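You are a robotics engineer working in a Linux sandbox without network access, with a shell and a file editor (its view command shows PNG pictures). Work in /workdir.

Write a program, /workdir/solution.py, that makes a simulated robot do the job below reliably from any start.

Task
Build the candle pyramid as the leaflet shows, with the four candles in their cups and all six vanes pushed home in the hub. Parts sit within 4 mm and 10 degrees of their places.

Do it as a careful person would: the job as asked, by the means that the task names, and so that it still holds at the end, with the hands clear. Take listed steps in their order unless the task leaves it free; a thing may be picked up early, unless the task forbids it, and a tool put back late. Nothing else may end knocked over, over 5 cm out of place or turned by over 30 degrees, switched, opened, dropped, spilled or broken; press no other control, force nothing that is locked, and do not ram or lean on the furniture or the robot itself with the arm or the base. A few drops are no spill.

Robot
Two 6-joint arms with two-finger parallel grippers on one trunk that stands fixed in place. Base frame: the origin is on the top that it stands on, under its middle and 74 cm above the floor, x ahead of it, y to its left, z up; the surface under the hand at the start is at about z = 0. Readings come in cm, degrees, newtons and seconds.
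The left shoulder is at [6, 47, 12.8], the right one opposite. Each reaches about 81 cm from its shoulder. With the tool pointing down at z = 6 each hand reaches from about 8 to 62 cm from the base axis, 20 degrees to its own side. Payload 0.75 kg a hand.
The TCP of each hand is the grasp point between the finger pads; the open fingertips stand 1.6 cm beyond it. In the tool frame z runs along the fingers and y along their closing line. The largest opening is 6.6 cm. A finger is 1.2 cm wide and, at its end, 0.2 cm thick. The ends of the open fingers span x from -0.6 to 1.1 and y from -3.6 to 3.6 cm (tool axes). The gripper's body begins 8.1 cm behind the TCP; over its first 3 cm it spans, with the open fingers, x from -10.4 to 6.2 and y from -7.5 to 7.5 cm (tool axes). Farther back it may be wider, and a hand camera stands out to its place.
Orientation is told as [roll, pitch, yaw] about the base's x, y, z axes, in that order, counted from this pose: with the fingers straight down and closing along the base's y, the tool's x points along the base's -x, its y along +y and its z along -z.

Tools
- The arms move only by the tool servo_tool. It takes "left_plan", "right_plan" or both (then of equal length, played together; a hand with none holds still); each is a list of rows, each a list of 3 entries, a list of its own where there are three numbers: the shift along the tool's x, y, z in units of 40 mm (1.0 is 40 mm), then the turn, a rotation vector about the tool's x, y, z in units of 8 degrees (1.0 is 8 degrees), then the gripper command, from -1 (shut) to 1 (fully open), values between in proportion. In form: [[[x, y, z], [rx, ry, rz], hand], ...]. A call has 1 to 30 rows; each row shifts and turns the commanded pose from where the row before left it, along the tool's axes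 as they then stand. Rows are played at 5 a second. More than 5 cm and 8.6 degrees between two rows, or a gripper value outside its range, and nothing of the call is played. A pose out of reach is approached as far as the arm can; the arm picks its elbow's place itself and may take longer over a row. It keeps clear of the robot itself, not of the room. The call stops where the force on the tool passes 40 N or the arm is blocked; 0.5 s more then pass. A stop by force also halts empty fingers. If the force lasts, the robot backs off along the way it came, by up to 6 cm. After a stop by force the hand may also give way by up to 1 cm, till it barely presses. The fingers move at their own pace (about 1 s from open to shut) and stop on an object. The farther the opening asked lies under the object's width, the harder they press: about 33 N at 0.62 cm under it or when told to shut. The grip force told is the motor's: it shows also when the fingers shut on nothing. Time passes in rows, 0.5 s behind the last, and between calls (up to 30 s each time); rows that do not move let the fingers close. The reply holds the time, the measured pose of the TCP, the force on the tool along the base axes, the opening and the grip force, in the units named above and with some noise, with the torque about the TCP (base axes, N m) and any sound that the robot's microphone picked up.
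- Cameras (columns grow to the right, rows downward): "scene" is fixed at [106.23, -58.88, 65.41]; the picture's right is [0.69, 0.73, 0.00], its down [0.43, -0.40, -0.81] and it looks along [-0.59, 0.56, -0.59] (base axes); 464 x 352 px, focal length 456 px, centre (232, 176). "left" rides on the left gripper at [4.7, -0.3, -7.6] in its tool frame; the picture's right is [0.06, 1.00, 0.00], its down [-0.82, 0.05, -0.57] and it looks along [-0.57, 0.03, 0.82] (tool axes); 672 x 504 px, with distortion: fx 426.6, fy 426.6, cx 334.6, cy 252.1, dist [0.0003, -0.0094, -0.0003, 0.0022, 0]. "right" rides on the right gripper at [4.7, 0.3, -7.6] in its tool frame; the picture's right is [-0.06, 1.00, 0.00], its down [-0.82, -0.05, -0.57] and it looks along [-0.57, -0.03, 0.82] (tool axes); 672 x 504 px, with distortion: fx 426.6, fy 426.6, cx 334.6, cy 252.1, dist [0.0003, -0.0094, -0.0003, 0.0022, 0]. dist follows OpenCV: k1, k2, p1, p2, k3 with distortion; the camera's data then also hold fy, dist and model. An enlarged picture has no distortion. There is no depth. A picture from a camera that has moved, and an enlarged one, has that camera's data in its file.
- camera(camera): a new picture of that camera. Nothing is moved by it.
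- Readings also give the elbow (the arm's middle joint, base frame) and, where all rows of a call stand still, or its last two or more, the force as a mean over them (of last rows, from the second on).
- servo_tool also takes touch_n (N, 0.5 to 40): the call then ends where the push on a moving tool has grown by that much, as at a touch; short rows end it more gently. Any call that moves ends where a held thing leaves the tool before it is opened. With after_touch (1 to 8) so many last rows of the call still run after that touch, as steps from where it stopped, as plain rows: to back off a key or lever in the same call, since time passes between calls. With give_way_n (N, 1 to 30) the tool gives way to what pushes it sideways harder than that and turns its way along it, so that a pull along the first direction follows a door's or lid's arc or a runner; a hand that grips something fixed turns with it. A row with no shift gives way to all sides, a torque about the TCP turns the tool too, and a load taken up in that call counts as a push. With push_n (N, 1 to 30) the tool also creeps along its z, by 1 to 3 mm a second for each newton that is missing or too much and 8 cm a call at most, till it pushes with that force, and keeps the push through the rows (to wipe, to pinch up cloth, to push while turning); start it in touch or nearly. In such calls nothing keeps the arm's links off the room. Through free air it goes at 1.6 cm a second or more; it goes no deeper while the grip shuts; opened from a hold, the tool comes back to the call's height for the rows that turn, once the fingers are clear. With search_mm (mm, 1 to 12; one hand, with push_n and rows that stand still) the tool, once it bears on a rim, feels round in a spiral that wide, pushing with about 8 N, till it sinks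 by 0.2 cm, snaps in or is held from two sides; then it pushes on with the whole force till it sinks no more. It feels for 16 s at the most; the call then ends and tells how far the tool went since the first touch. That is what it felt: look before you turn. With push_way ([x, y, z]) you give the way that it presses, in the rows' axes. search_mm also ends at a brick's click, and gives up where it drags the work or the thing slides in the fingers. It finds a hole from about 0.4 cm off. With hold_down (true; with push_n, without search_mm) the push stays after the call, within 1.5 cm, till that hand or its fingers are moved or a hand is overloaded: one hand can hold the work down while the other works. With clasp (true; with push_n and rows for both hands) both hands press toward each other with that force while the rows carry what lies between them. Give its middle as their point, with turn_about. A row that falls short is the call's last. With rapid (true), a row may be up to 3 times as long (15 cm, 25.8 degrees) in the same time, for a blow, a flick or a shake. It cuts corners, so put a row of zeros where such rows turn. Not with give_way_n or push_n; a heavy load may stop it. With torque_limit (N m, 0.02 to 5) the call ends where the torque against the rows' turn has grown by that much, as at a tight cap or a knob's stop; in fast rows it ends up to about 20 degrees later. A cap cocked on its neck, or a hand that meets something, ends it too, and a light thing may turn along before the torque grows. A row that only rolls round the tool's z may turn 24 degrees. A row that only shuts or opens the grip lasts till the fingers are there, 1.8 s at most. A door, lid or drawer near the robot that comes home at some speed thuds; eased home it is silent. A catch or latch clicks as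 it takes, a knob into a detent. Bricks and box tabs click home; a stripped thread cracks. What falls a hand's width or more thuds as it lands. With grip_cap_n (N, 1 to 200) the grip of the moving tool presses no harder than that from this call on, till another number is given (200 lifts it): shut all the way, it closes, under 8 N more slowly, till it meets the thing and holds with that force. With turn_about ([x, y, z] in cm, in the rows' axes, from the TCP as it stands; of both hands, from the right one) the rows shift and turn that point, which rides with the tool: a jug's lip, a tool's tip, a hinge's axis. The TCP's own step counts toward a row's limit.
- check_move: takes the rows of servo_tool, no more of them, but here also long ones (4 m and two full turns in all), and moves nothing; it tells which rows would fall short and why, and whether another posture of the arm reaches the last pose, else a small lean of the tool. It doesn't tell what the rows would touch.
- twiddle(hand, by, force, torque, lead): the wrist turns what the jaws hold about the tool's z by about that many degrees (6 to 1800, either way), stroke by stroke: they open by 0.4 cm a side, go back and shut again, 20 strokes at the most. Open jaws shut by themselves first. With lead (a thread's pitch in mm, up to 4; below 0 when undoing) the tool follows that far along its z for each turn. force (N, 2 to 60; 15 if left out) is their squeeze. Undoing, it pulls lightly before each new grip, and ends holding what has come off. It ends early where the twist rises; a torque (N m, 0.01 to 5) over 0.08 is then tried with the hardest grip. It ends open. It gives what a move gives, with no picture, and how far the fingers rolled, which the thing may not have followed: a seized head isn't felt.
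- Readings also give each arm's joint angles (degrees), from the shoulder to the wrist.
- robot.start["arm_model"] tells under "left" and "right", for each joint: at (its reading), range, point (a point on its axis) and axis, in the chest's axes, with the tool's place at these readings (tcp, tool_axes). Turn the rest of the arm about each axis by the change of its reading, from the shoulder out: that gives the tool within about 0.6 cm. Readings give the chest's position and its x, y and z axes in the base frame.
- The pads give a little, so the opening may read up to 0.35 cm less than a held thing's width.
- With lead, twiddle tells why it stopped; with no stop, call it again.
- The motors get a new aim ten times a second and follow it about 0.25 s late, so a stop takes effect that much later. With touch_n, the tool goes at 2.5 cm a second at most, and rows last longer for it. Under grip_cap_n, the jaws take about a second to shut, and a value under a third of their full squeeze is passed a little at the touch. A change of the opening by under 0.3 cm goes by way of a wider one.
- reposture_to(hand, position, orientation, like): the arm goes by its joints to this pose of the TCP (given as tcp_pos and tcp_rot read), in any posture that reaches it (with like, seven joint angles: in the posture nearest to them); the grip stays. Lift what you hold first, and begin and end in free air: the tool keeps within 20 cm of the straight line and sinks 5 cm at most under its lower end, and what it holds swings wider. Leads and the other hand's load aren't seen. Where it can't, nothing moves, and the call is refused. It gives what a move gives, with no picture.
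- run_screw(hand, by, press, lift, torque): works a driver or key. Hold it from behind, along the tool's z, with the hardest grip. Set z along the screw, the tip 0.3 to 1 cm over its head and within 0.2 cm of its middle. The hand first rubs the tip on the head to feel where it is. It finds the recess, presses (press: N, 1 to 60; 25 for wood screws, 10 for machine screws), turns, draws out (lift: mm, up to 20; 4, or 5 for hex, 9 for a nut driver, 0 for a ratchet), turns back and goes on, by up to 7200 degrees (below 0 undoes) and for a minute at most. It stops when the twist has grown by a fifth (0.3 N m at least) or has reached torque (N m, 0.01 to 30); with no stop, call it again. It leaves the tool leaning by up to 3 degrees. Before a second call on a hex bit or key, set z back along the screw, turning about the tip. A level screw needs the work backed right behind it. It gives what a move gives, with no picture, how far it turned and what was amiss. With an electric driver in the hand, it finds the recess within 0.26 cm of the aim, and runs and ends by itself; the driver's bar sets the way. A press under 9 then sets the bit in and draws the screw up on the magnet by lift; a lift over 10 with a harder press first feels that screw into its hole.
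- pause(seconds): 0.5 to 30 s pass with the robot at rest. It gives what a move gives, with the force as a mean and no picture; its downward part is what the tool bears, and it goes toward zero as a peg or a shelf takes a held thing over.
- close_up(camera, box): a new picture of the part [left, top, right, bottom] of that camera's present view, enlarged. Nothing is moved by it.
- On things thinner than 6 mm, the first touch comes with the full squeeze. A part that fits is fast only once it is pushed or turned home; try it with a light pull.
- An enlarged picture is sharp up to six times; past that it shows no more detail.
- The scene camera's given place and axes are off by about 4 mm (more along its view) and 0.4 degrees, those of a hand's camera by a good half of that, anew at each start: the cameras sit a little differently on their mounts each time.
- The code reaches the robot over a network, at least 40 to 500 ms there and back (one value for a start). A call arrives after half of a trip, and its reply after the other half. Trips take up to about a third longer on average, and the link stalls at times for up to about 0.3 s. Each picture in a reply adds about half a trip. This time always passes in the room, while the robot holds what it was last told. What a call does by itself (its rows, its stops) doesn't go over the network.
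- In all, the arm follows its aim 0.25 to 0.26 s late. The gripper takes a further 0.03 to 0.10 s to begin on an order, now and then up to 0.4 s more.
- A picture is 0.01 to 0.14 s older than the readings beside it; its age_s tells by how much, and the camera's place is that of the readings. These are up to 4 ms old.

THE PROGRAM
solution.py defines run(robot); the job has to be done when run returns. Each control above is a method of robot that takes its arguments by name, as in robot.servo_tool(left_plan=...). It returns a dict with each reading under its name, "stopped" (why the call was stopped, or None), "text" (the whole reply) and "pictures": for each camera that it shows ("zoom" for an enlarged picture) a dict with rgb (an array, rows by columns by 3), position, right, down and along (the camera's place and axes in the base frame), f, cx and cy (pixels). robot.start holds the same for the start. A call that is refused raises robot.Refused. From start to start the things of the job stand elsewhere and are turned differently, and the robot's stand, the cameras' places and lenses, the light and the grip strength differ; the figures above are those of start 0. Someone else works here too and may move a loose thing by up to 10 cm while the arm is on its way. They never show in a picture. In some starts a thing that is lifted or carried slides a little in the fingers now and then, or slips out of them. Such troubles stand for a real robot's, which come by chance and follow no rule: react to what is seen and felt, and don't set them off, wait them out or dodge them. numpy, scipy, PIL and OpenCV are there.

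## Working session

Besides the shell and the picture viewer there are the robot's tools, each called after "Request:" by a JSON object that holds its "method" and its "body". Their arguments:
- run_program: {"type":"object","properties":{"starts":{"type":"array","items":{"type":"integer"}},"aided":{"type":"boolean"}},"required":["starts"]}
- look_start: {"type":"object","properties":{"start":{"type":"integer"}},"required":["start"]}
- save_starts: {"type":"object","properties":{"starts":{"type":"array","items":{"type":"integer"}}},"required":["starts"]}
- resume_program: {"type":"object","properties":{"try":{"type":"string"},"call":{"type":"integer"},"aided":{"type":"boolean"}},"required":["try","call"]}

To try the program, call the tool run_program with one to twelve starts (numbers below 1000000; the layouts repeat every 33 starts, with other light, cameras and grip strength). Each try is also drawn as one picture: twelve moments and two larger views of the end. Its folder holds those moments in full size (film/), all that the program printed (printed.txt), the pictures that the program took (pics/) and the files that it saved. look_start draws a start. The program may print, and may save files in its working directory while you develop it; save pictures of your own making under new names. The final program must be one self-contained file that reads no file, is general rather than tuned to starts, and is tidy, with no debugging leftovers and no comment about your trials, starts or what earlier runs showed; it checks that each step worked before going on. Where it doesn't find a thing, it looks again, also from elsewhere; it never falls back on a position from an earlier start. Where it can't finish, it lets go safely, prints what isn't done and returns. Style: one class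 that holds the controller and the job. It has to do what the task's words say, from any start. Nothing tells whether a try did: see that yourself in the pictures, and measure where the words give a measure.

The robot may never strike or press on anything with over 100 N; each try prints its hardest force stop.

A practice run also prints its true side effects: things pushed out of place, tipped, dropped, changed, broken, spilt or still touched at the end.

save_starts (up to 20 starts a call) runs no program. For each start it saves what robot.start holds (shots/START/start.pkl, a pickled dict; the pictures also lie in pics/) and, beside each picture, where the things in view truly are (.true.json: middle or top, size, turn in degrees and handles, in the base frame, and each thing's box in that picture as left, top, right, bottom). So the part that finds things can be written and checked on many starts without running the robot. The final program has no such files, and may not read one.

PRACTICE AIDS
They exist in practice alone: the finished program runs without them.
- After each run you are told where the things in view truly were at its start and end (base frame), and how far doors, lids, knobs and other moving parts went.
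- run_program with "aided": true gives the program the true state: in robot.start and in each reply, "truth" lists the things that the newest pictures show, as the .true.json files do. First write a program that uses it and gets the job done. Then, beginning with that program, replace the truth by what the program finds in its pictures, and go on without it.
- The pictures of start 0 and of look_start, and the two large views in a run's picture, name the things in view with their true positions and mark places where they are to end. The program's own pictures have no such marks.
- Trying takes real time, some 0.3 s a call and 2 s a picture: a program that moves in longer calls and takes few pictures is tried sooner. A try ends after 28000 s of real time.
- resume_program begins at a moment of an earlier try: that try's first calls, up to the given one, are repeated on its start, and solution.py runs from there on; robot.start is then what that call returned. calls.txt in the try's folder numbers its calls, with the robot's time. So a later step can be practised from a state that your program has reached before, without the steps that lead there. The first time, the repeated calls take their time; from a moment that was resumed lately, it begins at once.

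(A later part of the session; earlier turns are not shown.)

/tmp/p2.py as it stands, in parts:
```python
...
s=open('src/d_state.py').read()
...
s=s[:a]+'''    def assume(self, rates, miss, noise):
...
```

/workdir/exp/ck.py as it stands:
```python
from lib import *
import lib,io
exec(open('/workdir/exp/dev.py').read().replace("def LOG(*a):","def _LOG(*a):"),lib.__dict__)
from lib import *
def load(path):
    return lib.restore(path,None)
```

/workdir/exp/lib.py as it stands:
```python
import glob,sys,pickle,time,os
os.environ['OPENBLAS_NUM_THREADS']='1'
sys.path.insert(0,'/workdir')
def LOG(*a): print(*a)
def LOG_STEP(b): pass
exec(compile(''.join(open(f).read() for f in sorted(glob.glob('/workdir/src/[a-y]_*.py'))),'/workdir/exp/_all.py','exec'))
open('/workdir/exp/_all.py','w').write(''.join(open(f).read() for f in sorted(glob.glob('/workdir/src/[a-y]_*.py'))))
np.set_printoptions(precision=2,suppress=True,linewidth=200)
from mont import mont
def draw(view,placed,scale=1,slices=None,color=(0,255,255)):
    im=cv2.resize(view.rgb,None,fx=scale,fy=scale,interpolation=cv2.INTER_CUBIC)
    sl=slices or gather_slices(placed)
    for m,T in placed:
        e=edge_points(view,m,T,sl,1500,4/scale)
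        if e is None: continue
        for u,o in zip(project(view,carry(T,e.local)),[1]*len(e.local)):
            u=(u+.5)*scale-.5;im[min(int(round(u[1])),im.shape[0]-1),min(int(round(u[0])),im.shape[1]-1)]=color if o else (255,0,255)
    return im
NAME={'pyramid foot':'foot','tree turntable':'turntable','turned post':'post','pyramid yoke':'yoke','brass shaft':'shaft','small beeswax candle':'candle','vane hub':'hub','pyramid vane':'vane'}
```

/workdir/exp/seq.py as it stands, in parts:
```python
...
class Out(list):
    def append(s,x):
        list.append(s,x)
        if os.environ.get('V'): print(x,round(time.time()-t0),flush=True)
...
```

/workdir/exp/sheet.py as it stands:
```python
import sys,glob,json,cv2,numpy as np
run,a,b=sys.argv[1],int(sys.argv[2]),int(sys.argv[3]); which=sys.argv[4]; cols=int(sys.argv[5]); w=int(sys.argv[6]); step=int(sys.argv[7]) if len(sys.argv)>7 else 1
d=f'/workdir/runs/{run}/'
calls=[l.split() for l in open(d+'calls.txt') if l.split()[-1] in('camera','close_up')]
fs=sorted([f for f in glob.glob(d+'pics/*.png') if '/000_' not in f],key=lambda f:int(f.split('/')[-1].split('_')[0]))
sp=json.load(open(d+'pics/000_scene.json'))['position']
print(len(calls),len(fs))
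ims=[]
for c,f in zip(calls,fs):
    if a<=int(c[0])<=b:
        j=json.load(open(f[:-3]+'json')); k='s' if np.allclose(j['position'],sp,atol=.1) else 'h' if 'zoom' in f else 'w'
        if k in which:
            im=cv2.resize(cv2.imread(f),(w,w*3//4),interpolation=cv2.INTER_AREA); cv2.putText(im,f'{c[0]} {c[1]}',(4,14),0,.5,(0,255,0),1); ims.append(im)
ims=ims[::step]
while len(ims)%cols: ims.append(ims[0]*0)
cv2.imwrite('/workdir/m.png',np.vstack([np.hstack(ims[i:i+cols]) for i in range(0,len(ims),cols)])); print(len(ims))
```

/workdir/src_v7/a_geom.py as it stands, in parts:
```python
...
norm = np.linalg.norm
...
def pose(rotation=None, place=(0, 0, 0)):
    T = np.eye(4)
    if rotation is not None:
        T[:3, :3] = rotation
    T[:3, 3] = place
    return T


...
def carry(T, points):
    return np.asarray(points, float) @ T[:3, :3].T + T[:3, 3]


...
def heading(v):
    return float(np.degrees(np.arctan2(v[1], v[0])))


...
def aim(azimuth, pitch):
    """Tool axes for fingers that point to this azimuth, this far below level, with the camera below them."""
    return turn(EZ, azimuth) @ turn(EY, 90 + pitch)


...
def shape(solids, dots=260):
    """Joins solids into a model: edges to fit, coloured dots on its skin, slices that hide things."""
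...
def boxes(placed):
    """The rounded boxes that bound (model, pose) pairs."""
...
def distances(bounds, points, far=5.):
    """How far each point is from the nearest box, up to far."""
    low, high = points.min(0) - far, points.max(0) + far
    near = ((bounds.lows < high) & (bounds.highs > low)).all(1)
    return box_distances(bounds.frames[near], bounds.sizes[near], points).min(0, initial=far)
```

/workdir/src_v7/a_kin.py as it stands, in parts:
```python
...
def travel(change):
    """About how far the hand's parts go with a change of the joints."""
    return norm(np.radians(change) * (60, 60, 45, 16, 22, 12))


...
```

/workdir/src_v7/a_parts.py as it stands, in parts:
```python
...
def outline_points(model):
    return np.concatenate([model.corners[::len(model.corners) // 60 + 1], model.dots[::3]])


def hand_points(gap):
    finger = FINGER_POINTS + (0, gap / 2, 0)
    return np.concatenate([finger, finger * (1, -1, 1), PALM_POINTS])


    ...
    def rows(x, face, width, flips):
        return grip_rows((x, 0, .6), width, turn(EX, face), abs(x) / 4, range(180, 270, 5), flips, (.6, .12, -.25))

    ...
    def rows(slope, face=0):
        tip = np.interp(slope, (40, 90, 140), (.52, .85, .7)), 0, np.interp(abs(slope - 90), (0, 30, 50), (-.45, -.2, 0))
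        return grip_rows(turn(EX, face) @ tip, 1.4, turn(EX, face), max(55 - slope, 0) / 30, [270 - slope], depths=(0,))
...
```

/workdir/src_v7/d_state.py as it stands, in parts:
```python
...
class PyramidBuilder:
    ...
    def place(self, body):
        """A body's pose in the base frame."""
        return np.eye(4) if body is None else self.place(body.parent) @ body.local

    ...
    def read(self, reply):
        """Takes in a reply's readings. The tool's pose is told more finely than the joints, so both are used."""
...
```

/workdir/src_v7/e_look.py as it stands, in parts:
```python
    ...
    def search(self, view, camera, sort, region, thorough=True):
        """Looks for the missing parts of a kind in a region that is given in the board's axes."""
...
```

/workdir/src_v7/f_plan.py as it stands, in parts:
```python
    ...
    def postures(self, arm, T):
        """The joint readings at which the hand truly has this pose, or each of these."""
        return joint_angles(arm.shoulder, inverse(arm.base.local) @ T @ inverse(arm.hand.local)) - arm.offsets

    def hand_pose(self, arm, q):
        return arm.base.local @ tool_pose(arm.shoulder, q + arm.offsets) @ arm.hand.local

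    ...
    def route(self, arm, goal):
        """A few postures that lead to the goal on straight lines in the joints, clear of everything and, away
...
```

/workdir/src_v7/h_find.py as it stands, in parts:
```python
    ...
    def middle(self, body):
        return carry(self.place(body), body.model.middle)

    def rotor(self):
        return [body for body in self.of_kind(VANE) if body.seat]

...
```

View /workdir/m2.png

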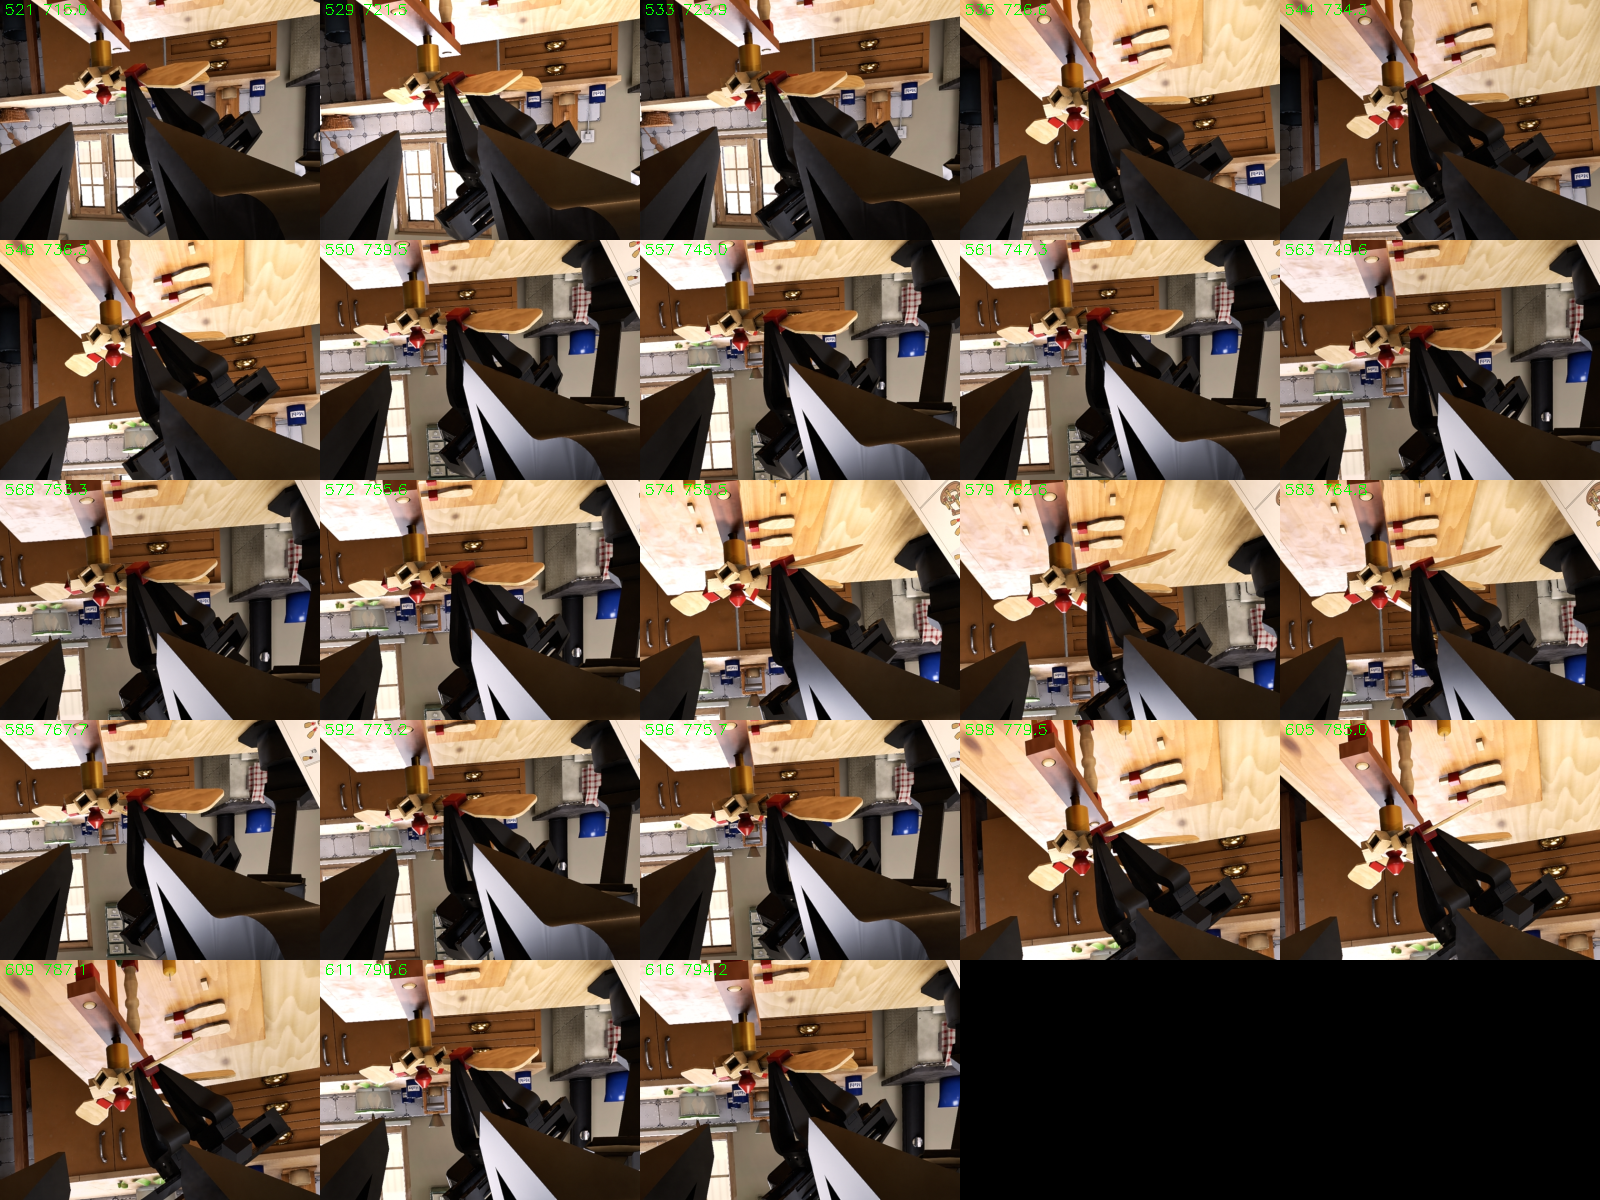

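View /workdir/m.png

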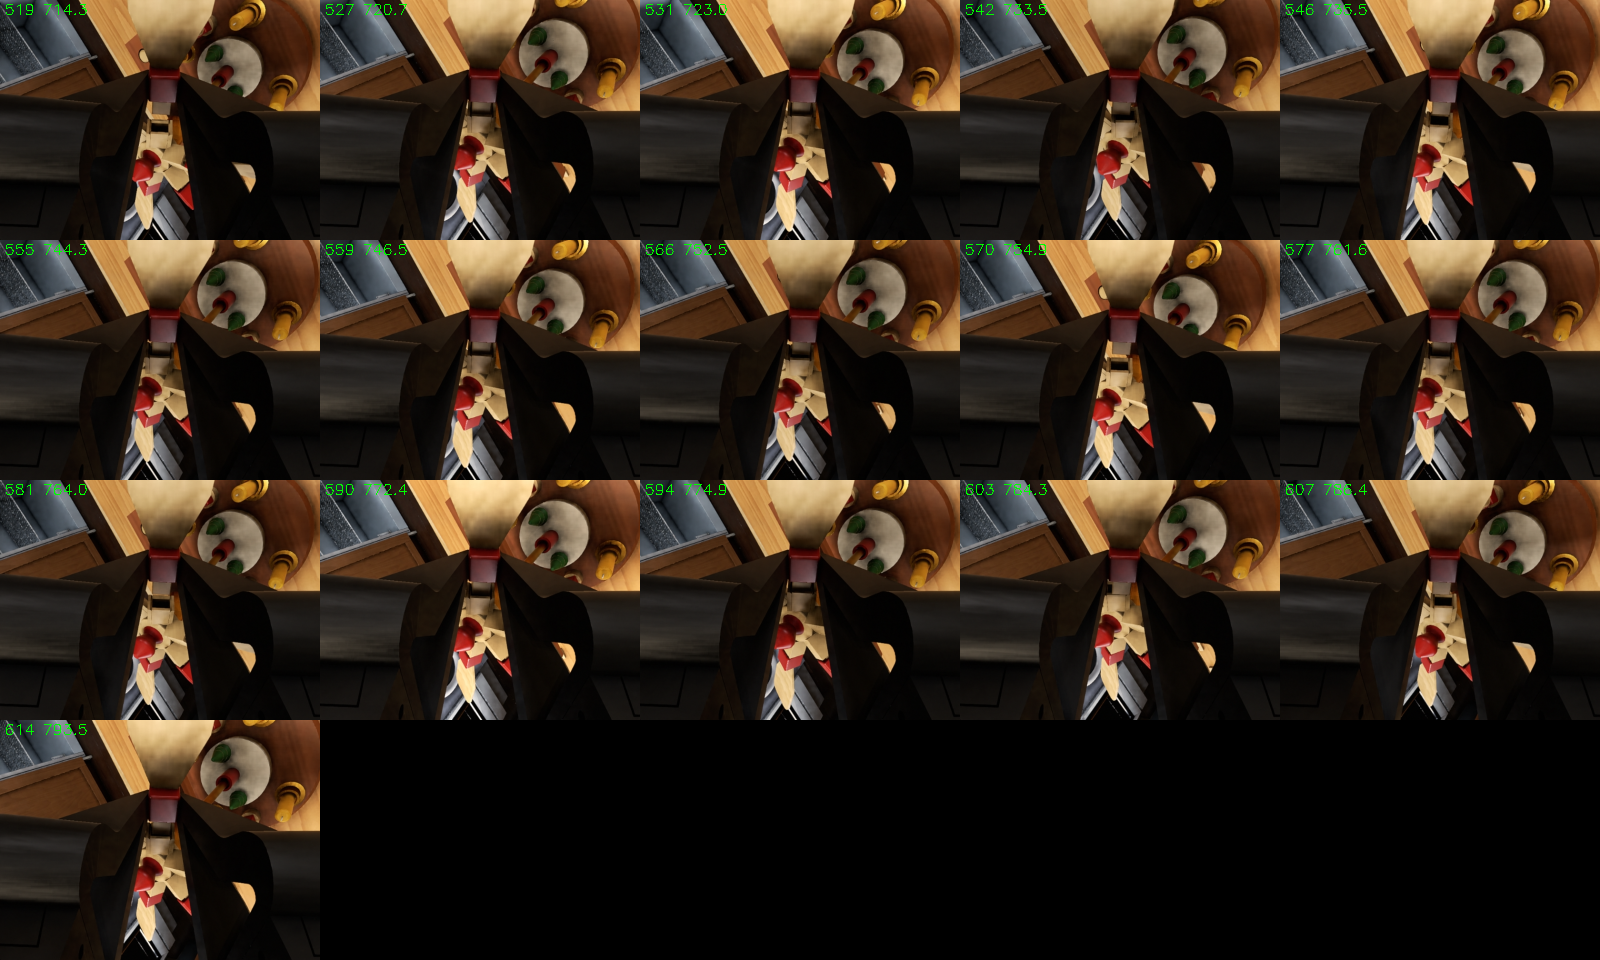

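```bash
cd /workdir; grep -c "does not go" runs/03[2-7]_*/log.txt | grep -v ":0"; grep -H "does not go" runs/03[2-7]_*/log.txt | cut -c1-110; for f in $(grep -l "vane does not go in" runs/037_*/log.txt); do echo == $f; grep -B150 "vane does not go in" $f | grep "TRUTH\|peck\|seen" | cut -c1-150 | tail -26; done
```

```text
runs/032_start49/log.txt:1
runs/032_start50/log.txt:1
runs/033_start47/log.txt:1
runs/033_start55/log.txt:1
runs/033_start58/log.txt:1
runs/033_start92/log.txt:1
runs/034_start87/log.txt:1
runs/035_start102/log.txt:1
runs/036_start70/log.txt:1
runs/037_start109/log.txt:1
runs/037_start72/log.txt:1
runs/032_start49/log.txt:[589 784s] TROUBLE the vane does not go in
runs/032_start50/log.txt:[555 777s] TROUBLE the vane does not go in
runs/033_start47/log.txt:[730 1041s] TROUBLE the vane does not go in
runs/033_start55/log.txt:[571 1007s] TROUBLE the vane does not go in
runs/033_start58/log.txt:[790 1066s] TROUBLE the vane does not go in
runs/033_start92/log.txt:[582 810s] TROUBLE the vane does not go in
runs/034_start87/log.txt:[584 878s] TROUBLE the vane does not go in
runs/035_start102/log.txt:[124 210s] TROUBLE the turntable does not go in
runs/036_start70/log.txt:[639 940s] TROUBLE the vane does not go in
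runs/037_start109/log.txt:[644 845s] TROUBLE the vane does not go in
runs/037_start72/log.txt:[491 795s] TROUBLE the vane does not go in
== runs/037_start109/log.txt
[567 778s] TRUTH hub [49.4, 6.5, 20.6] t2 d[ 0.15 -0.18 -0.03] | vane [45.7, 0.3, 21.7] t82 d[ 0.2  -0.17 -0.  ] | 
[567 778s] seen [1.24 0.24]
[577 789s] TRUTH hub [49.0, 6.0, 20.6] t2 d[ 0.23 -0.16  0.03] | vane [45.3, -0.6, 22.4] t80 d[ 0.23 -0.17  0.06] | 
[579 792s] peck vane 1.3 [0.76 0.06] [8.4, -12.2, 2.9]
[582 792s] TRUTH hub [49.3, 6.4, 20.6] t2 d[ 0.21 -0.08 -0.03] | vane [45.7, 0.2, 21.6] t83 d[ 0.18 -0.18  0.01] | 
[582 792s] seen [1.3  0.25]
[588 800s] TRUTH hub [49.3, 6.4, 20.6] t2 d[ 0.2  -0.09 -0.02] | vane [45.2, -0.8, 22.3] t81 d[ 0.21 -0.2  -0.02] | 
[592 804s] peck vane 1.3 [1.01 0.1 ] [9.8, -11.4, 3.2]
[595 804s] TRUTH hub [49.4, 6.6, 20.6] t3 d[ 0.19 -0.03 -0.02] | vane [45.8, 0.5, 21.9] t81 d[ 0.16 -0.14 -0.02] | 
[595 804s] seen [1.26 0.17]
[601 809s] TRUTH hub [48.7, 6.1, 20.6] t3 d[ 0.36 -0.25  0.11] | vane [45.3, -0.3, 22.3] t80 d[ 0.28 -0.19 -0.  ] | 
[603 812s] peck vane 1.3 [0.81 0.1 ] [7.5, -11.1, 3.4]
[606 812s] TRUTH hub [49.0, 6.6, 20.6] t3 d[ 0.23 -0.17 -0.02] | vane [45.5, 0.2, 21.7] t82 d[ 0.27 -0.16  0.02] | 
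[606 812s] seen [1.32 0.21]
[612 819s] TRUTH hub [48.9, 6.5, 20.6] t3 d[ 0.21 -0.07 -0.01] | vane [45.2, -0.6, 22.2] t80 d[ 0.27 -0.08  0.03] | 
[614 822s] peck vane 1.3 [0.88 0.08] [6.4, -9.5, 2.8]
[617 822s] TRUTH hub [49.1, 6.8, 20.6] t4 d[ 0.21 -0.08 -0.01] | vane [45.6, 0.6, 21.9] t80 d[ 0.21 -0.12  0.03] | 
[617 822s] seen [1.24 0.15]
[625 832s] TRUTH hub [48.9, 6.5, 20.6] t3 d[ 0.26 -0.01  0.  ] | vane [45.0, -0.3, 22.4] t80 d[ 0.29 -0.08  0.03] | 
[627 835s] peck vane 1.3 [0.93 0.11] [8.8, -10.9, 1.9]
[630 835s] TRUTH hub [49.1, 6.8, 20.6] t4 d[ 0.22 -0.04 -0.01] | vane [45.4, 0.8, 21.9] t81 d[ 0.24 -0.16  0.04] | 
[630 835s] seen [1.22 0.11]
[638 840s] TRUTH hub [48.9, 6.4, 20.6] t4 d[0.2  0.03 0.02] | vane [44.9, 0.1, 22.5] t79 d[ 0.19 -0.09  0.01] | 
[640 843s] peck vane 1.3 [0.95 0.03] [7.9, -11.0, 2.4]
[643 843s] TRUTH hub [49.0, 6.7, 20.6] t4 d[ 0.23 -0.04 -0.02] | vane [45.2, 0.8, 21.9] t80 d[ 0.17 -0.14  0.04] | 
[643 843s] seen [1.21 0.1 ]
== runs/037_start72/log.txt
[418 708s] TRUTH hub [50.1, 4.6, 20.6] t2 d[ 0.17 -0.02  0.03] | vane [43.1, 3.4, 21.7] t82 d[ 0.06 -0.12  0.04] | 
[418 708s] seen [1.27 0.18]
[424 716s] TRUTH hub [50.1, 4.6, 20.6] t2 d[ 0.19 -0.01  0.03] | vane [42.1, 3.1, 22.3] t80 d[ 0.12 -0.05  0.02] | 
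[426 720s] peck vane 1.3 [0.98 0.11] [-10.1, 8.0, -4.3]
[429 720s] TRUTH hub [50.5, 4.7, 20.6] t3 d[ 0.1  -0.13 -0.02] | vane [43.6, 3.3, 22.0] t80 d[ 0.01 -0.15  0.02] | 
[429 720s] seen [1.23 0.07]
[435 728s] TRUTH hub [49.1, 4.4, 20.6] t0 d[ 0.15 -0.04  0.01] | vane [42.4, 3.2, 22.1] t79 d[ 0.1  -0.16 -0.  ] | 
[437 732s] peck vane 1.3 [0.62 0.13] [-8.3, 8.1, -5.4]
[440 732s] TRUTH hub [49.7, 4.6, 20.6] t1 d[ 0.09 -0.12  0.01] | vane [42.7, 3.3, 21.7] t82 d[ 0.06 -0.17  0.01] | 
[440 732s] seen [1.19 0.14]
[446 741s] TRUTH hub [49.6, 4.6, 20.6] t0 d[ 0.13 -0.05  0.01] | vane [41.8, 3.3, 22.1] t81 d[ 0.11 -0.1  -0.  ] | 
[448 744s] peck vane 1.3 [0.69 0.09] [-6.3, 5.2, -2.1]
[451 744s] TRUTH hub [50.1, 4.7, 20.6] t1 d[ 0.16 -0.05  0.01] | vane [43.1, 3.5, 21.8] t82 d[ 0.12 -0.13 -0.02] | 
[451 744s] seen [1.2  0.12]
[457 753s] TRUTH hub [50.1, 4.6, 20.6] t2 d[ 0.1  -0.06 -0.01] | vane [42.1, 3.4, 22.2] t80 d[ 0.09 -0.13  0.01] | 
[459 756s] peck vane 1.3 [0.93 0.1 ] [-9.7, 8.7, -3.8]
[462 756s] TRUTH hub [50.5, 4.7, 20.6] t3 d[ 0.13 -0.12  0.  ] | vane [43.5, 3.4, 21.9] t81 d[-0.   -0.18  0.02] | 
[462 756s] seen [1.33 0.17]
[470 765s] TRUTH hub [50.1, 4.6, 20.6] t2 d[ 0.11 -0.05  0.01] | vane [42.7, 3.1, 22.7] t79 d[ 0.07 -0.18 -0.07] | 
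[472 770s] peck vane 1.3 [0.85 0.04] [-9.9, 8.1, -3.8]
[475 770s] TRUTH hub [50.5, 4.6, 20.6] t3 d[ 0.09 -0.17 -0.  ] | vane [43.5, 3.3, 22.0] t80 d[ 0.13 -0.17 -0.04] | 
[475 770s] seen [1.17 0.2 ]
[483 784s] TRUTH hub [49.3, 4.3, 21.3] t1 d[ 0.21 -0.04 -0.14] | vane [42.6, 2.9, 22.8] t80 d[ 0.16 -0.08 -0.04] | 
[487 791s] peck vane 1.3 [0.72 0.08] [-9.0, 8.3, -6.2]
[490 791s] TRUTH hub [49.7, 4.4, 20.9] t2 d[ 0.1  -0.02  0.04] | vane [42.9, 3.0, 22.4] t81 d[ 0.05 -0.14 -0.01] | 
[490 791s] seen [1.11 0.07]
```

```bash
cd /workdir; grep -n "LOG(" src/i_hand.py | cut -c1-220
```

```text
18:        LOG('moved', moved[:3], np.degrees(moved[3:]))
31:        LOG('gripped', body.name, arm.gap, grips.widths[plan.grip], self.reply[arm.name + '_finger_force'], plan.start.skews[plan.first])
106:        LOG('put down', tipped, droop, np.degrees(offset(arm.gripped, body.local)[3:]))
166:            LOG('  doubt', np.sqrt(np.diag(doubt)))
174:        LOG('  doubt!', np.sqrt(np.diag(doubt)))
188:            LOG('peck', body.name, height, np.array(self.shortfall(body, seat)), self.reply[arm.name + '_contact_force'])
191:                LOG('seen', np.array(self.shortfall(body, seat)))
211:                LOG('in', np.array(self.shortfall(body, seat)), self.reply[arm.name + '_contact_force'])
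252:        LOG('turn', plan.angle, plan.arm.name)
```

```bash
cd /workdir; cat > exp/crop.py <<'E'
import sys,glob,json,cv2,numpy as np
d='/workdir/runs/038_start308/'
calls=[int(l.split()[0]) for l in open(d+'calls.txt') if l.split()[-1] in('camera','close_up')]
fs=dict(zip(calls,sorted([f for f in glob.glob(d+'pics/*.png') if '/000_' not in f],key=lambda f:int(f.split('/')[-1].split('_')[0]))))
ims=[]
for c in (527,531,542,555,566,577,590,594,603,614):
    im=cv2.imread(fs[c])[195:285,295:385]; im=(255*(im/255)**.55).astype(np.uint8); im=cv2.resize(im,(300,300),interpolation=cv2.INTER_CUBIC); cv2.putText(im,str(c),(4,14),0,.5,(0,255,0),1); ims.append(im)
for c,(x,y) in ((529,(250,170)),(557,(275,170)),(568,(255,195)),(592,(255,178)),(616,(255,215))):
    im=cv2.imread(fs[c]); k=im.shape[1]/672; x,y=int(x*k),int(y*k); im=im[y-45:y+45,x-45:x+45]; im=(255*(im/255)**.7).astype(np.uint8); im=cv2.resize(im[::-1,::-1],(300,300),interpolation=cv2.INTER_CUBIC); cv2.putText(im,str(c),(4,14),0,.5,(0,255,0),1); ims.append(im)
cv2.imwrite('/workdir/m.png',np.vstack([np.hstack(ims[i:i+5]) for i in range(0,len(ims),5)]))
E
python3 exp/crop.py; python3 - <<'E'
import glob,re,collections
import numpy as np
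H=collections.defaultdict(collections.Counter); rows=[]
for f in sorted(glob.glob('/workdir/runs/03[2-7]_*/log.txt')):
    n=0;kind=None;L=open(f).read().split('\n')
    for i,l in enumerate(L):
        m=re.search(r'peck (\w+) ([\d.]+) \[(.*?)\]',l)
        if m:
            kind=m.group(1)+m.group(2); n+=1; h=float(m.group(2)); p=[float(x) for x in m.group(3).split()]; s=None
            for l2 in L[i+1:i+40]:
                if 'peck' in l2 or 'home_in' in l2: break
                m2=re.search(r'seen \[(.*?)\]',l2)
                if m2: s=[float(x) for x in m2.group(1).split()]; break
            ok=s is not None and s[0]<h-.25 and s[1]<.35
            rows.append((kind,n,*p,*(s or (9,9)),ok))
            if ok: H[kind][n]+=1; n=0
        if 'TROUBLE' in l and n: H[kind]['f%d'%n]+=1; n=0
for k in H: print(k,sorted(H[k].items(),key=str))
V=np.array([r[1:] for r in rows if r[0].startswith('vane')],float)
for lo,hi in ((0,.6),(.6,.7),(.7,.8),(.8,.9),(.9,1.05),(1.05,2)):
    m=(V[:,1]>=lo)&(V[:,1]<hi); print('depth',lo,hi,m.sum(),V[m,-1].mean().round(2))
for lo,hi in ((0,.05),(.05,.1),(.1,.15),(.15,.2),(.2,.3),(.3,2)):
    m=(V[:,2]>=lo)&(V[:,2]<hi)&(V[:,1]<1.05); print('aside',lo,hi,m.sum(),V[m,-1].mean().round(2))
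m=(V[:,-1]==0)&(V[:,3]<9); print(np.histogram(V[m,3],np.arange(.9,1.7,.05)))
m=(V[:,-1]==1); print(np.histogram(V[m,3]-V[m,1],np.arange(-.3,.6,.1)))
E
```

```text
turntable1 [('f8', 1), (1, 71), (2, 1)]
post1.3 [(1, 114), (2, 21), (3, 4), (4, 3)]
yoke1.3 [(1, 64), (2, 3), (3, 1)]
shaft13.7 [(1, 61), (2, 4), (3, 3)]
shaft4.4 [(1, 67), (2, 1)]
candle1.3 [(1, 235), (2, 28), (3, 6), (4, 2)]
hub2.4 [(1, 65)]
vane1.3 [('f1', 2), ('f3', 2), ('f8', 10), (1, 154), (2, 106), (3, 61), (4, 29), (5, 18), (6, 10), (7, 3), (8, 5)]
depth 0 0.6 5 1.0
depth 0.6 0.7 145 0.68
depth 0.7 0.8 422 0.52
depth 0.8 0.9 239 0.24
depth 0.9 1.05 143 0.06
depth 1.05 2 10 0.0
aside 0 0.05 198 0.48
aside 0.05 0.1 382 0.48
aside 0.1 0.15 229 0.37
aside 0.15 0.2 86 0.24
aside 0.2 0.3 50 0.06
aside 0.3 2 9 0.0
(array([  0,   0,   2,   7,  13,  98, 195, 143,  67,  28,   8,   5,   1,
         0,   1]), array([0.9 , 0.95, 1.  , 1.05, 1.1 , 1.15, 1.2 , 1.25, 1.3 , 1.35, 1.4 ,
       1.45, 1.5 , 1.55, 1.6 , 1.65]))
(array([  1,  12, 147, 164,  45,  16,   0,   0]), array([-3.00000000e-01, -2.00000000e-01, -1.00000000e-01,  5.55111512e-17,
        1.00000000e-01,  2.00000000e-01,  3.00000000e-01,  4.00000000e-01,
        5.00000000e-01]))
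```

View /workdir/m.png

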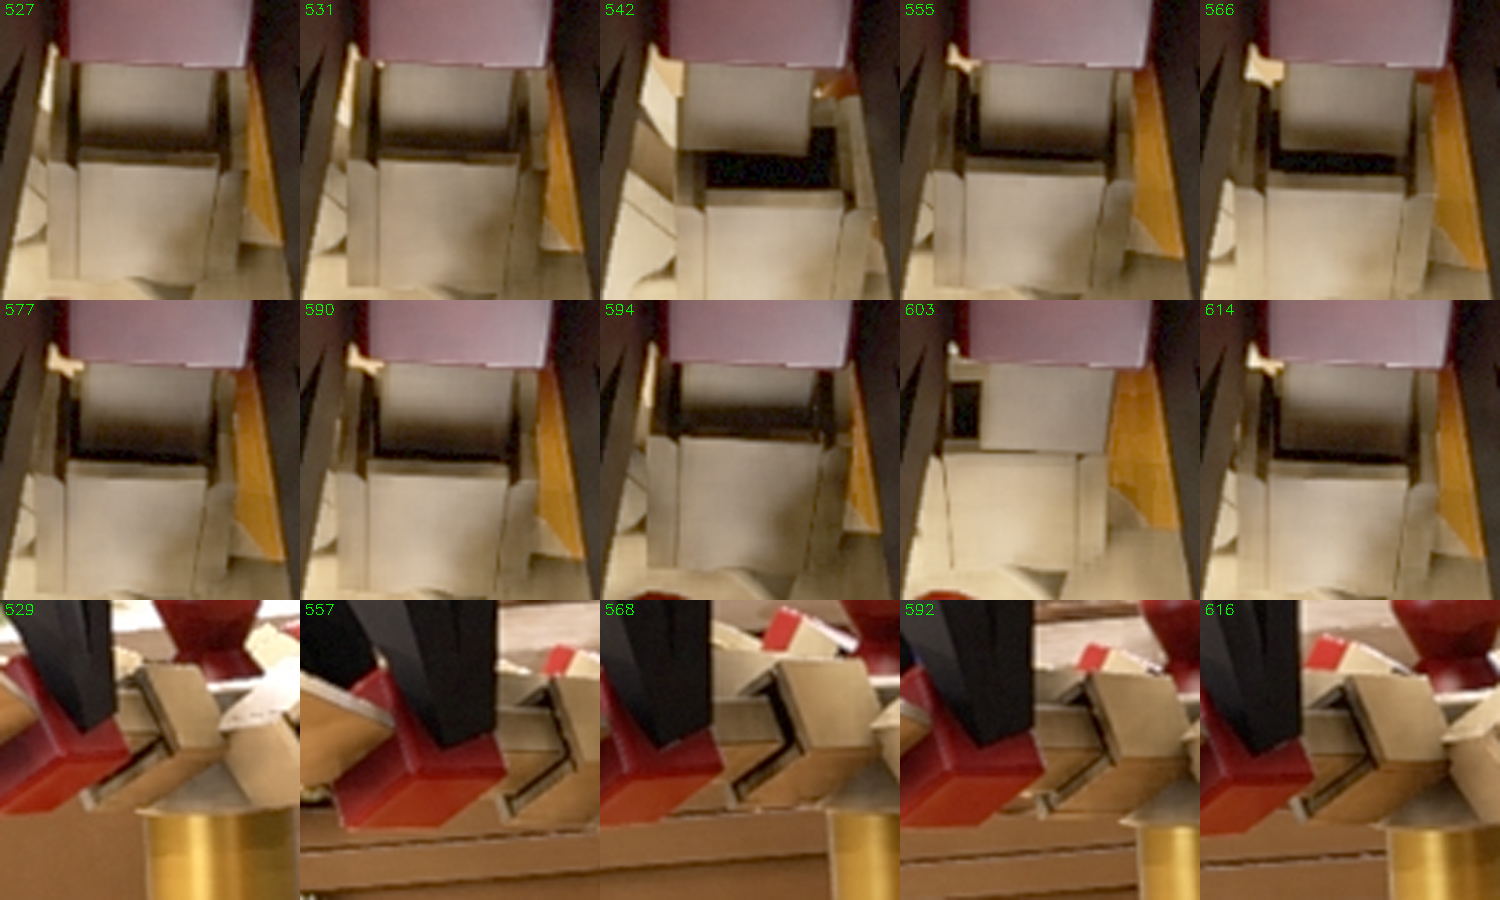

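```bash
cd /workdir; grep -n "LOG(" src/g_move.py | cut -c1-200; cat > exp/t51.py <<'E'
import glob,re,collections,sys
import numpy as np
rows=[]
for f in sorted(glob.glob('/workdir/runs/%s_*/log.txt'%sys.argv[1])):
    L=open(f).read().split('\n'); hi=None; way=None;n=0
    for i,l in enumerate(L):
        m=re.search(r'home_in \[(.*?)\]',l)
        if m: hi=np.array(m.group(1).split(),float)
        m=re.search(r'TRUTH hub (\[.*?\]) t\d+ d\[(.*?)\] \| vane (\[.*?\]) t\d+ d\[(.*?)\]',l)
        if m:
            a,b=np.array(eval(m.group(1)))+np.array(m.group(2).split(),float),np.array(eval(m.group(3)))+np.array(m.group(4).split(),float); way=(b-a)[:2]; way/=np.linalg.norm(way)
        m=re.search(r'peck vane ([\d.]+) \[(.*?)\]',l)
        if m:
            h=1.3; p=[float(x) for x in m.group(2).split()]; s=None; n+=1
            for l2 in L[i+1:i+40]:
                if 'peck' in l2 or 'home_in' in l2: break
                m2=re.search(r'seen \[(.*?)\]',l2)
                if m2: s=[float(x) for x in m2.group(1).split()]; break
            ok=s is not None and s[0]<h-.25 and s[1]<.35
            rows.append((hi[2],hi[1]*way[0]-hi[0]*way[1],np.degrees(np.arctan2(-way[1],-way[0])),*p,ok))
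V=np.array(rows,float); print(len(V),V.mean(0).round(3),V.std(0).round(3))
for c,name,e in ((0,'z',[-1,-.1,-.06,-.02,.02,.06,.1,1]),(1,'side',[-1,-.1,-.06,-.02,.02,.06,.1,1]),(2,'head',[-180,-90,-60,-40,-20,0,20,40,60,90,180])):
    for lo,hi in zip(e,e[1:]):
        m=(V[:,c]>=lo)&(V[:,c]<hi)
        if m.any(): print(name,lo,hi,m.sum(),V[m,-1].mean().round(2),V[m,4].mean().round(2))
E
python3 exp/t51.py '03[1-7]'
```

```text
102:            LOG('  home_in', misses[0])
1052 [-0.019 -0.009  0.23   0.787  0.094  0.409] [ 0.067  0.058 41.566  0.1    0.069  0.492]
z -1 -0.1 71 0.23 0.11
z -0.1 -0.06 205 0.27 0.1
z -0.06 -0.02 236 0.35 0.09
z -0.02 0.02 213 0.44 0.09
z 0.02 0.06 189 0.57 0.09
z 0.06 0.1 90 0.53 0.1
z 0.1 1 48 0.56 0.1
side -1 -0.1 54 0.39 0.12
side -0.1 -0.06 165 0.38 0.1
side -0.06 -0.02 235 0.43 0.09
side -0.02 0.02 261 0.44 0.09
side 0.02 0.06 213 0.38 0.09
side 0.06 0.1 97 0.4 0.08
side 0.1 1 27 0.41 0.13
head -90 -60 73 0.51 0.09
head -60 -40 139 0.44 0.09
head -40 -20 140 0.5 0.09
head -20 0 206 0.49 0.11
head 0 20 165 0.38 0.09
head 20 40 54 0.44 0.15
head 40 60 169 0.32 0.08
head 60 90 106 0.2 0.09
```

```bash
cd /workdir; cat >> exp/t51.py <<'E'
from scipy.optimize import minimize
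for name,m in (('all',V[:,2]<999),('left',V[:,2]<-5),('mid',(V[:,2]>=-5)&(V[:,2]<30)),('right',V[:,2]>=30)):
    z,s,y=V[m,0]*10,V[m,1]*10,V[m,-1]
    X=np.c_[np.ones(m.sum()),z,s,z*z,s*s]
    w=np.zeros(5)
    for _ in range(20):
        p=1/(1+np.exp(-X@w)); H=(X.T*(p*(1-p)))@X; w+=np.linalg.solve(H,X.T@(y-p))
    print(name,m.sum(),'meanz',z.mean().round(2),w.round(2),np.sqrt(np.diag(np.linalg.inv(H))).round(2))
E
python3 exp/t51.py '03[1-7]' | tail -4; sed -n 176,222p src/i_hand.py
```

```text
all 1052 meanz -0.19 [-0.09  0.78 -0.07 -0.24 -0.19] [0.1  0.11 0.12 0.13 0.16]
left 495 meanz -0.2 [ 0.24  1.17 -0.03  0.12 -0.38] [0.15 0.19 0.17 0.24 0.23]
mid 236 meanz -0.17 [ 0.04  0.66  0.02 -0.4  -0.23] [0.22 0.22 0.27 0.29 0.43]
right 321 meanz -0.19 [-0.78  0.6   0.08 -0.13 -0.  ] [0.18 0.19 0.25 0.2  0.33]
            raise Trouble(f'the {body.name} cannot be seen well enough at its seat')

    def enter(self, arm, seat, stage):
        """Aims the held part at an opening and tries it lightly, again and again till it is seen to have gone in."""
        body, height = arm.held, stage[0]
        for count in range(8):
            way, tips = self.way_out(seat), carry(body.local, seat.tips)
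            self.slide(arm, self.hand_at(arm, seat, height + .9))
            if count % 2 == 0 and (count or stage is not seat.stages[0]) or (count and seat.kind is VANE):
                self.watch(arm, seat, stage, .05 if count else .065)
            self.home_in(arm, self.hand_at(arm, seat, height + .35), way / 2, tips, np.eye(3) - np.outer(way, way), .13, 4)
            self.slide(arm, self.hand_at(arm, seat, height - .6), .3, learning=0)
            LOG('peck', body.name, height, np.array(self.shortfall(body, seat)), self.reply[arm.name + '_contact_force'])
            if self.shortfall(body, seat)[0] < height - .25:
                self.watch(arm, seat, stage, .16)
                LOG('seen', np.array(self.shortfall(body, seat)))
                short, aside = self.shortfall(body, seat)
                if short < height - .25 and aside < .35:
                    return
        raise Trouble(f'the {body.name} does not go in')

    def insert(self, arm, seat):
        """Brings the held part into a seat, pushes it home, and lets go once it is seen to be there."""
        body, clear = arm.held, seat.stages[0][0] + 1.5
        self.reach(arm, [self.hand_at(arm, seat, clear), self.hand_at(arm, seat, 0)])
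        self.watch(arm, seat, seat.stages[0], .06, first=True)
        outside = self.place(arm.hand)
        try:
            for stage in seat.stages:
                self.enter(arm, seat, stage)
            for count in range(4):
                if count:
                    self.slide(arm, self.hand_at(arm, seat, self.shortfall(body, seat)[0] + .3), .3, learning=0)
                self.slide(arm, self.hand_at(arm, seat, -.3), .3, learning=0)
                self.watch(arm, seat, seat.stages[-1], .16)
                LOG('in', np.array(self.shortfall(body, seat)), self.reply[arm.name + '_contact_force'])
                if self.shortfall(body, seat)[0] < .22:
                    break
            else:
                raise Trouble(f'the {body.name} does not go home')
        except Trouble:
            self.slide(arm, outside) if arm.held else self.open_hand(arm)
            raise
        seat.part, body.seat = body, seat
        self.let_go(arm, seat.parent)

    def plan_turn(self, angle):
```

```bash
cd /workdir/exp; cat > t52.py <<'E'
from ck import *
import glob
for pat in ('037_start72/ck_0491*','037_start109/ck_0644*','036_start70/ck_0639*'):
    b=load(glob.glob('../runs/'+pat)[0]); arm=[a for a in b.arms if a.held][0]
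    goal=b.postures(arm,pose(aim(-20*arm.side,80),(28,36*arm.side,30)))
    path=b.route(arm,goal); ld=carry(arm.held.local,outline_points(arm.held.model))
    print(pat,arm.name,len(path),'hub',b.middle(b.hub),'held',b.place(arm.held)[:3,3],[round(heading(b.place(v)[:3,0])) for v in b.rotor()+[arm.held]])
    rot=boxes([(v.model,b.place(v)) for v in b.rotor()]); hub=boxes([(b.hub.model,b.place(b.hub))]); p0=b.place(arm.held)[:3,3]
    a,c=arm.q,path[0]; n=int(travel(c-a)/2)+1
    for s in np.linspace(0,1,2*n+1)[:22]:
        H=b.hand_pose(arm,a+(c-a)*s); P=carry(H,ld); F=carry(H,hand_points(arm.gap))
        print('  ',(H@arm.held.local)[:3,3]-p0,np.array([distances(B,X).min() for X in (P,F) for B in (hub,rot)]))
E
python3 t52.py
```

```text
037_start72/ck_0491* left 1 hub [49.8   4.38 20.94] held [44.17  3.46 21.82] [-169]Traceback (most recent call last):
  File "/workdir/exp/t52.py", line 8, in <module>
    rot=boxes([(v.model,b.place(v)) for v in b.rotor()]); hub=boxes([(b.hub.model,b.place(b.hub))]); p0=b.place(arm.held)[:3,3]
  File "/workdir/exp/_all.py", line 226, in boxes
    frames = np.concatenate([m.box_frames @ inverse(T) for m, T in placed])
ValueError: need at least one array to concatenate
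```

```bash
cd /workdir/exp; sed -i "s/('037_start72\/ck_0491\*',/('033_start58\/ck_0790*',/; s/for v in b.rotor()\]); hub/for v in b.rotor() or [b.hub]]); hub/; s/\[:22\]/[:14]/" t52.py; sed -i "s/'033_start58\/ck_0790\*',//" t52.py; python3 t52.py; cd ..; python3 exp/sheet.py 038_start308 615 621 s 2 700
```

```text
037_start109/ck_0644* left 2 hub [49.23  6.66 20.58] held [46.83  1.05 21.51] [119, 178, -118]
   [0. 0. 0.] [1.96 3.46 3.49 2.41]
   [-0.22  0.33  0.58] [1.87 3.25 3.47 2.77]
   [-0.44  0.66  1.15] [1.82 3.14 3.44 2.98]
   [-0.67  1.    1.72] [1.83 3.09 3.42 3.13]
   [-0.9   1.34  2.28] [2.09 3.1  3.51 3.31]
   [-1.13  1.69  2.83] [2.51 3.12 3.73 3.5 ]
   [-1.37  2.04  3.38] [3.03 3.18 4.04 3.68]
   [-1.62  2.4   3.92] [3.44 3.36 4.44 3.86]
   [-1.86  2.76  4.46] [3.8  3.63 4.9  4.05]
036_start70/ck_0639* left 1 hub [45.21 -0.63 20.62] held [41.75  4.14 21.44] [-178, 126]
   [0. 0. 0.] [1.8  2.91 3.14 3.74]
   [-0.1   0.47  0.22] [2.28 3.38 3.61 4.24]
   [-0.2   0.95  0.43] [2.76 3.87 4.08 4.74]
   [-0.3   1.42  0.64] [3.25 4.36 4.56 5.  ]
   [-0.41  1.9   0.84] [3.74 4.87 5.   5.  ]
   [-0.52  2.38  1.05] [4.23 5.   5.   5.  ]
   [-0.63  2.86  1.24] [4.73 5.   5.   5.  ]
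   [-0.75  3.35  1.44] [5. 5. 5. 5.]
   [-0.88  3.84  1.63] [5. 5. 5. 5.]
   [-1.    4.32  1.82] [5. 5. 5. 5.]
   [-1.13  4.81  2.01] [5. 5. 5. 5.]
   [-1.27  5.31  2.19] [5. 5. 5. 5.]
   [-1.4   5.8   2.37] [5. 5. 5. 5.]
   [-1.55  6.29  2.54] [5. 5. 5. 5.]
591 591
2
```

View /workdir/m.png

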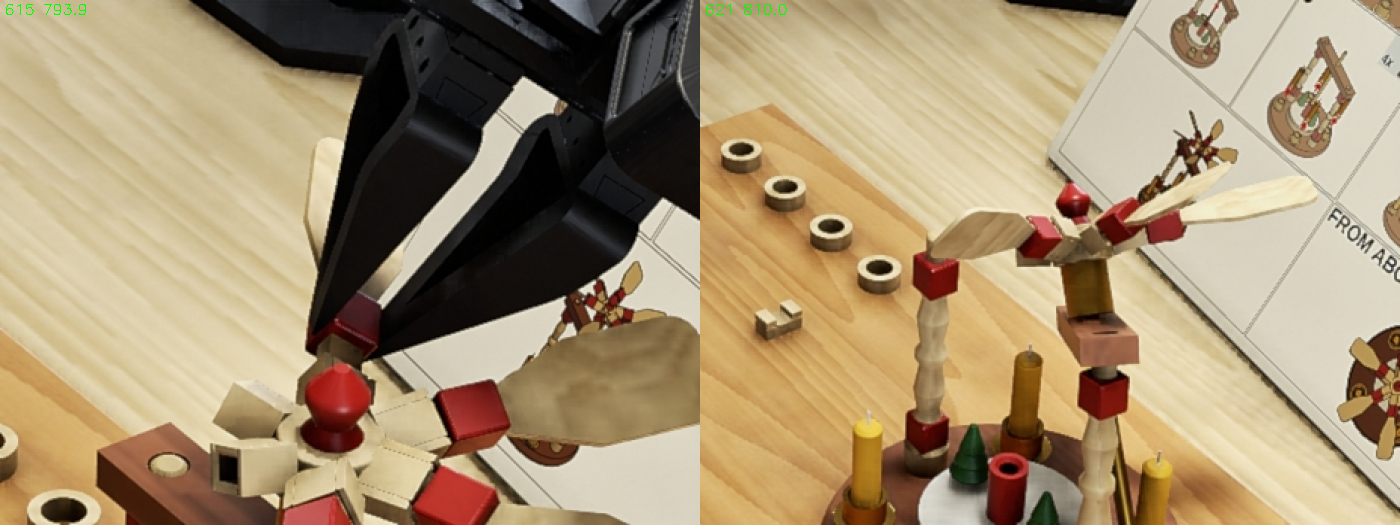

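```bash
cd /workdir; cat > exp/t53.py <<'E'
import glob,re,collections,sys
import numpy as np
rows=[]
for f in sorted(glob.glob('/workdir/runs/%s_*/log.txt'%sys.argv[1])):
    L=[l for l in open(f).read().split('\n') if re.search(r'TRUTH hub .*\| vane|peck vane|\] seen|\] in |TROUBLE',l)]
    for a,l,c in zip(L,L[1:],L[2:]):
        m=re.search(r'TRUTH hub (\[.*?\]) t\d+ d\[(.*?)\] \| vane (\[.*?\]) t\d+ d\[(.*?)\]',l)
        if m and 'seen' in a and 'peck' in c:
            h,v=np.array(eval(m.group(1)))+np.array(m.group(2).split(),float),np.array(eval(m.group(3)))+np.array(m.group(4).split(),float)
            rows.append((np.linalg.norm(v-h)-6.05,h[2]-20.6))
V=np.array(rows); print(len(V)); print(np.histogram(V[:,0],np.arange(.4,3,.2))); print(V[V[:,1]>.15].round(2).tolist())
E
python3 exp/t53.py '03[1-7]'
```

```text
599
(array([  0,   1,   5,  10,  18,  48, 137, 180, 117,  70,  10,   2]), array([0.4, 0.6, 0.8, 1. , 1.2, 1.4, 1.6, 1.8, 2. , 2.2, 2.4, 2.6, 2.8]))
[[1.18, 0.19], [1.26, 0.22], [1.14, 0.74], [1.2, 0.38], [1.21, 0.62], [0.78, 0.19], [1.2, 0.65], [1.14, 0.22], [1.31, 0.24], [1.04, 0.16], [0.99, 0.4], [1.22, 0.39], [0.98, 0.37], [1.09, 0.28], [0.98, 0.2], [1.03, 0.56], [1.23, 0.42], [1.26, 0.3]]
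```

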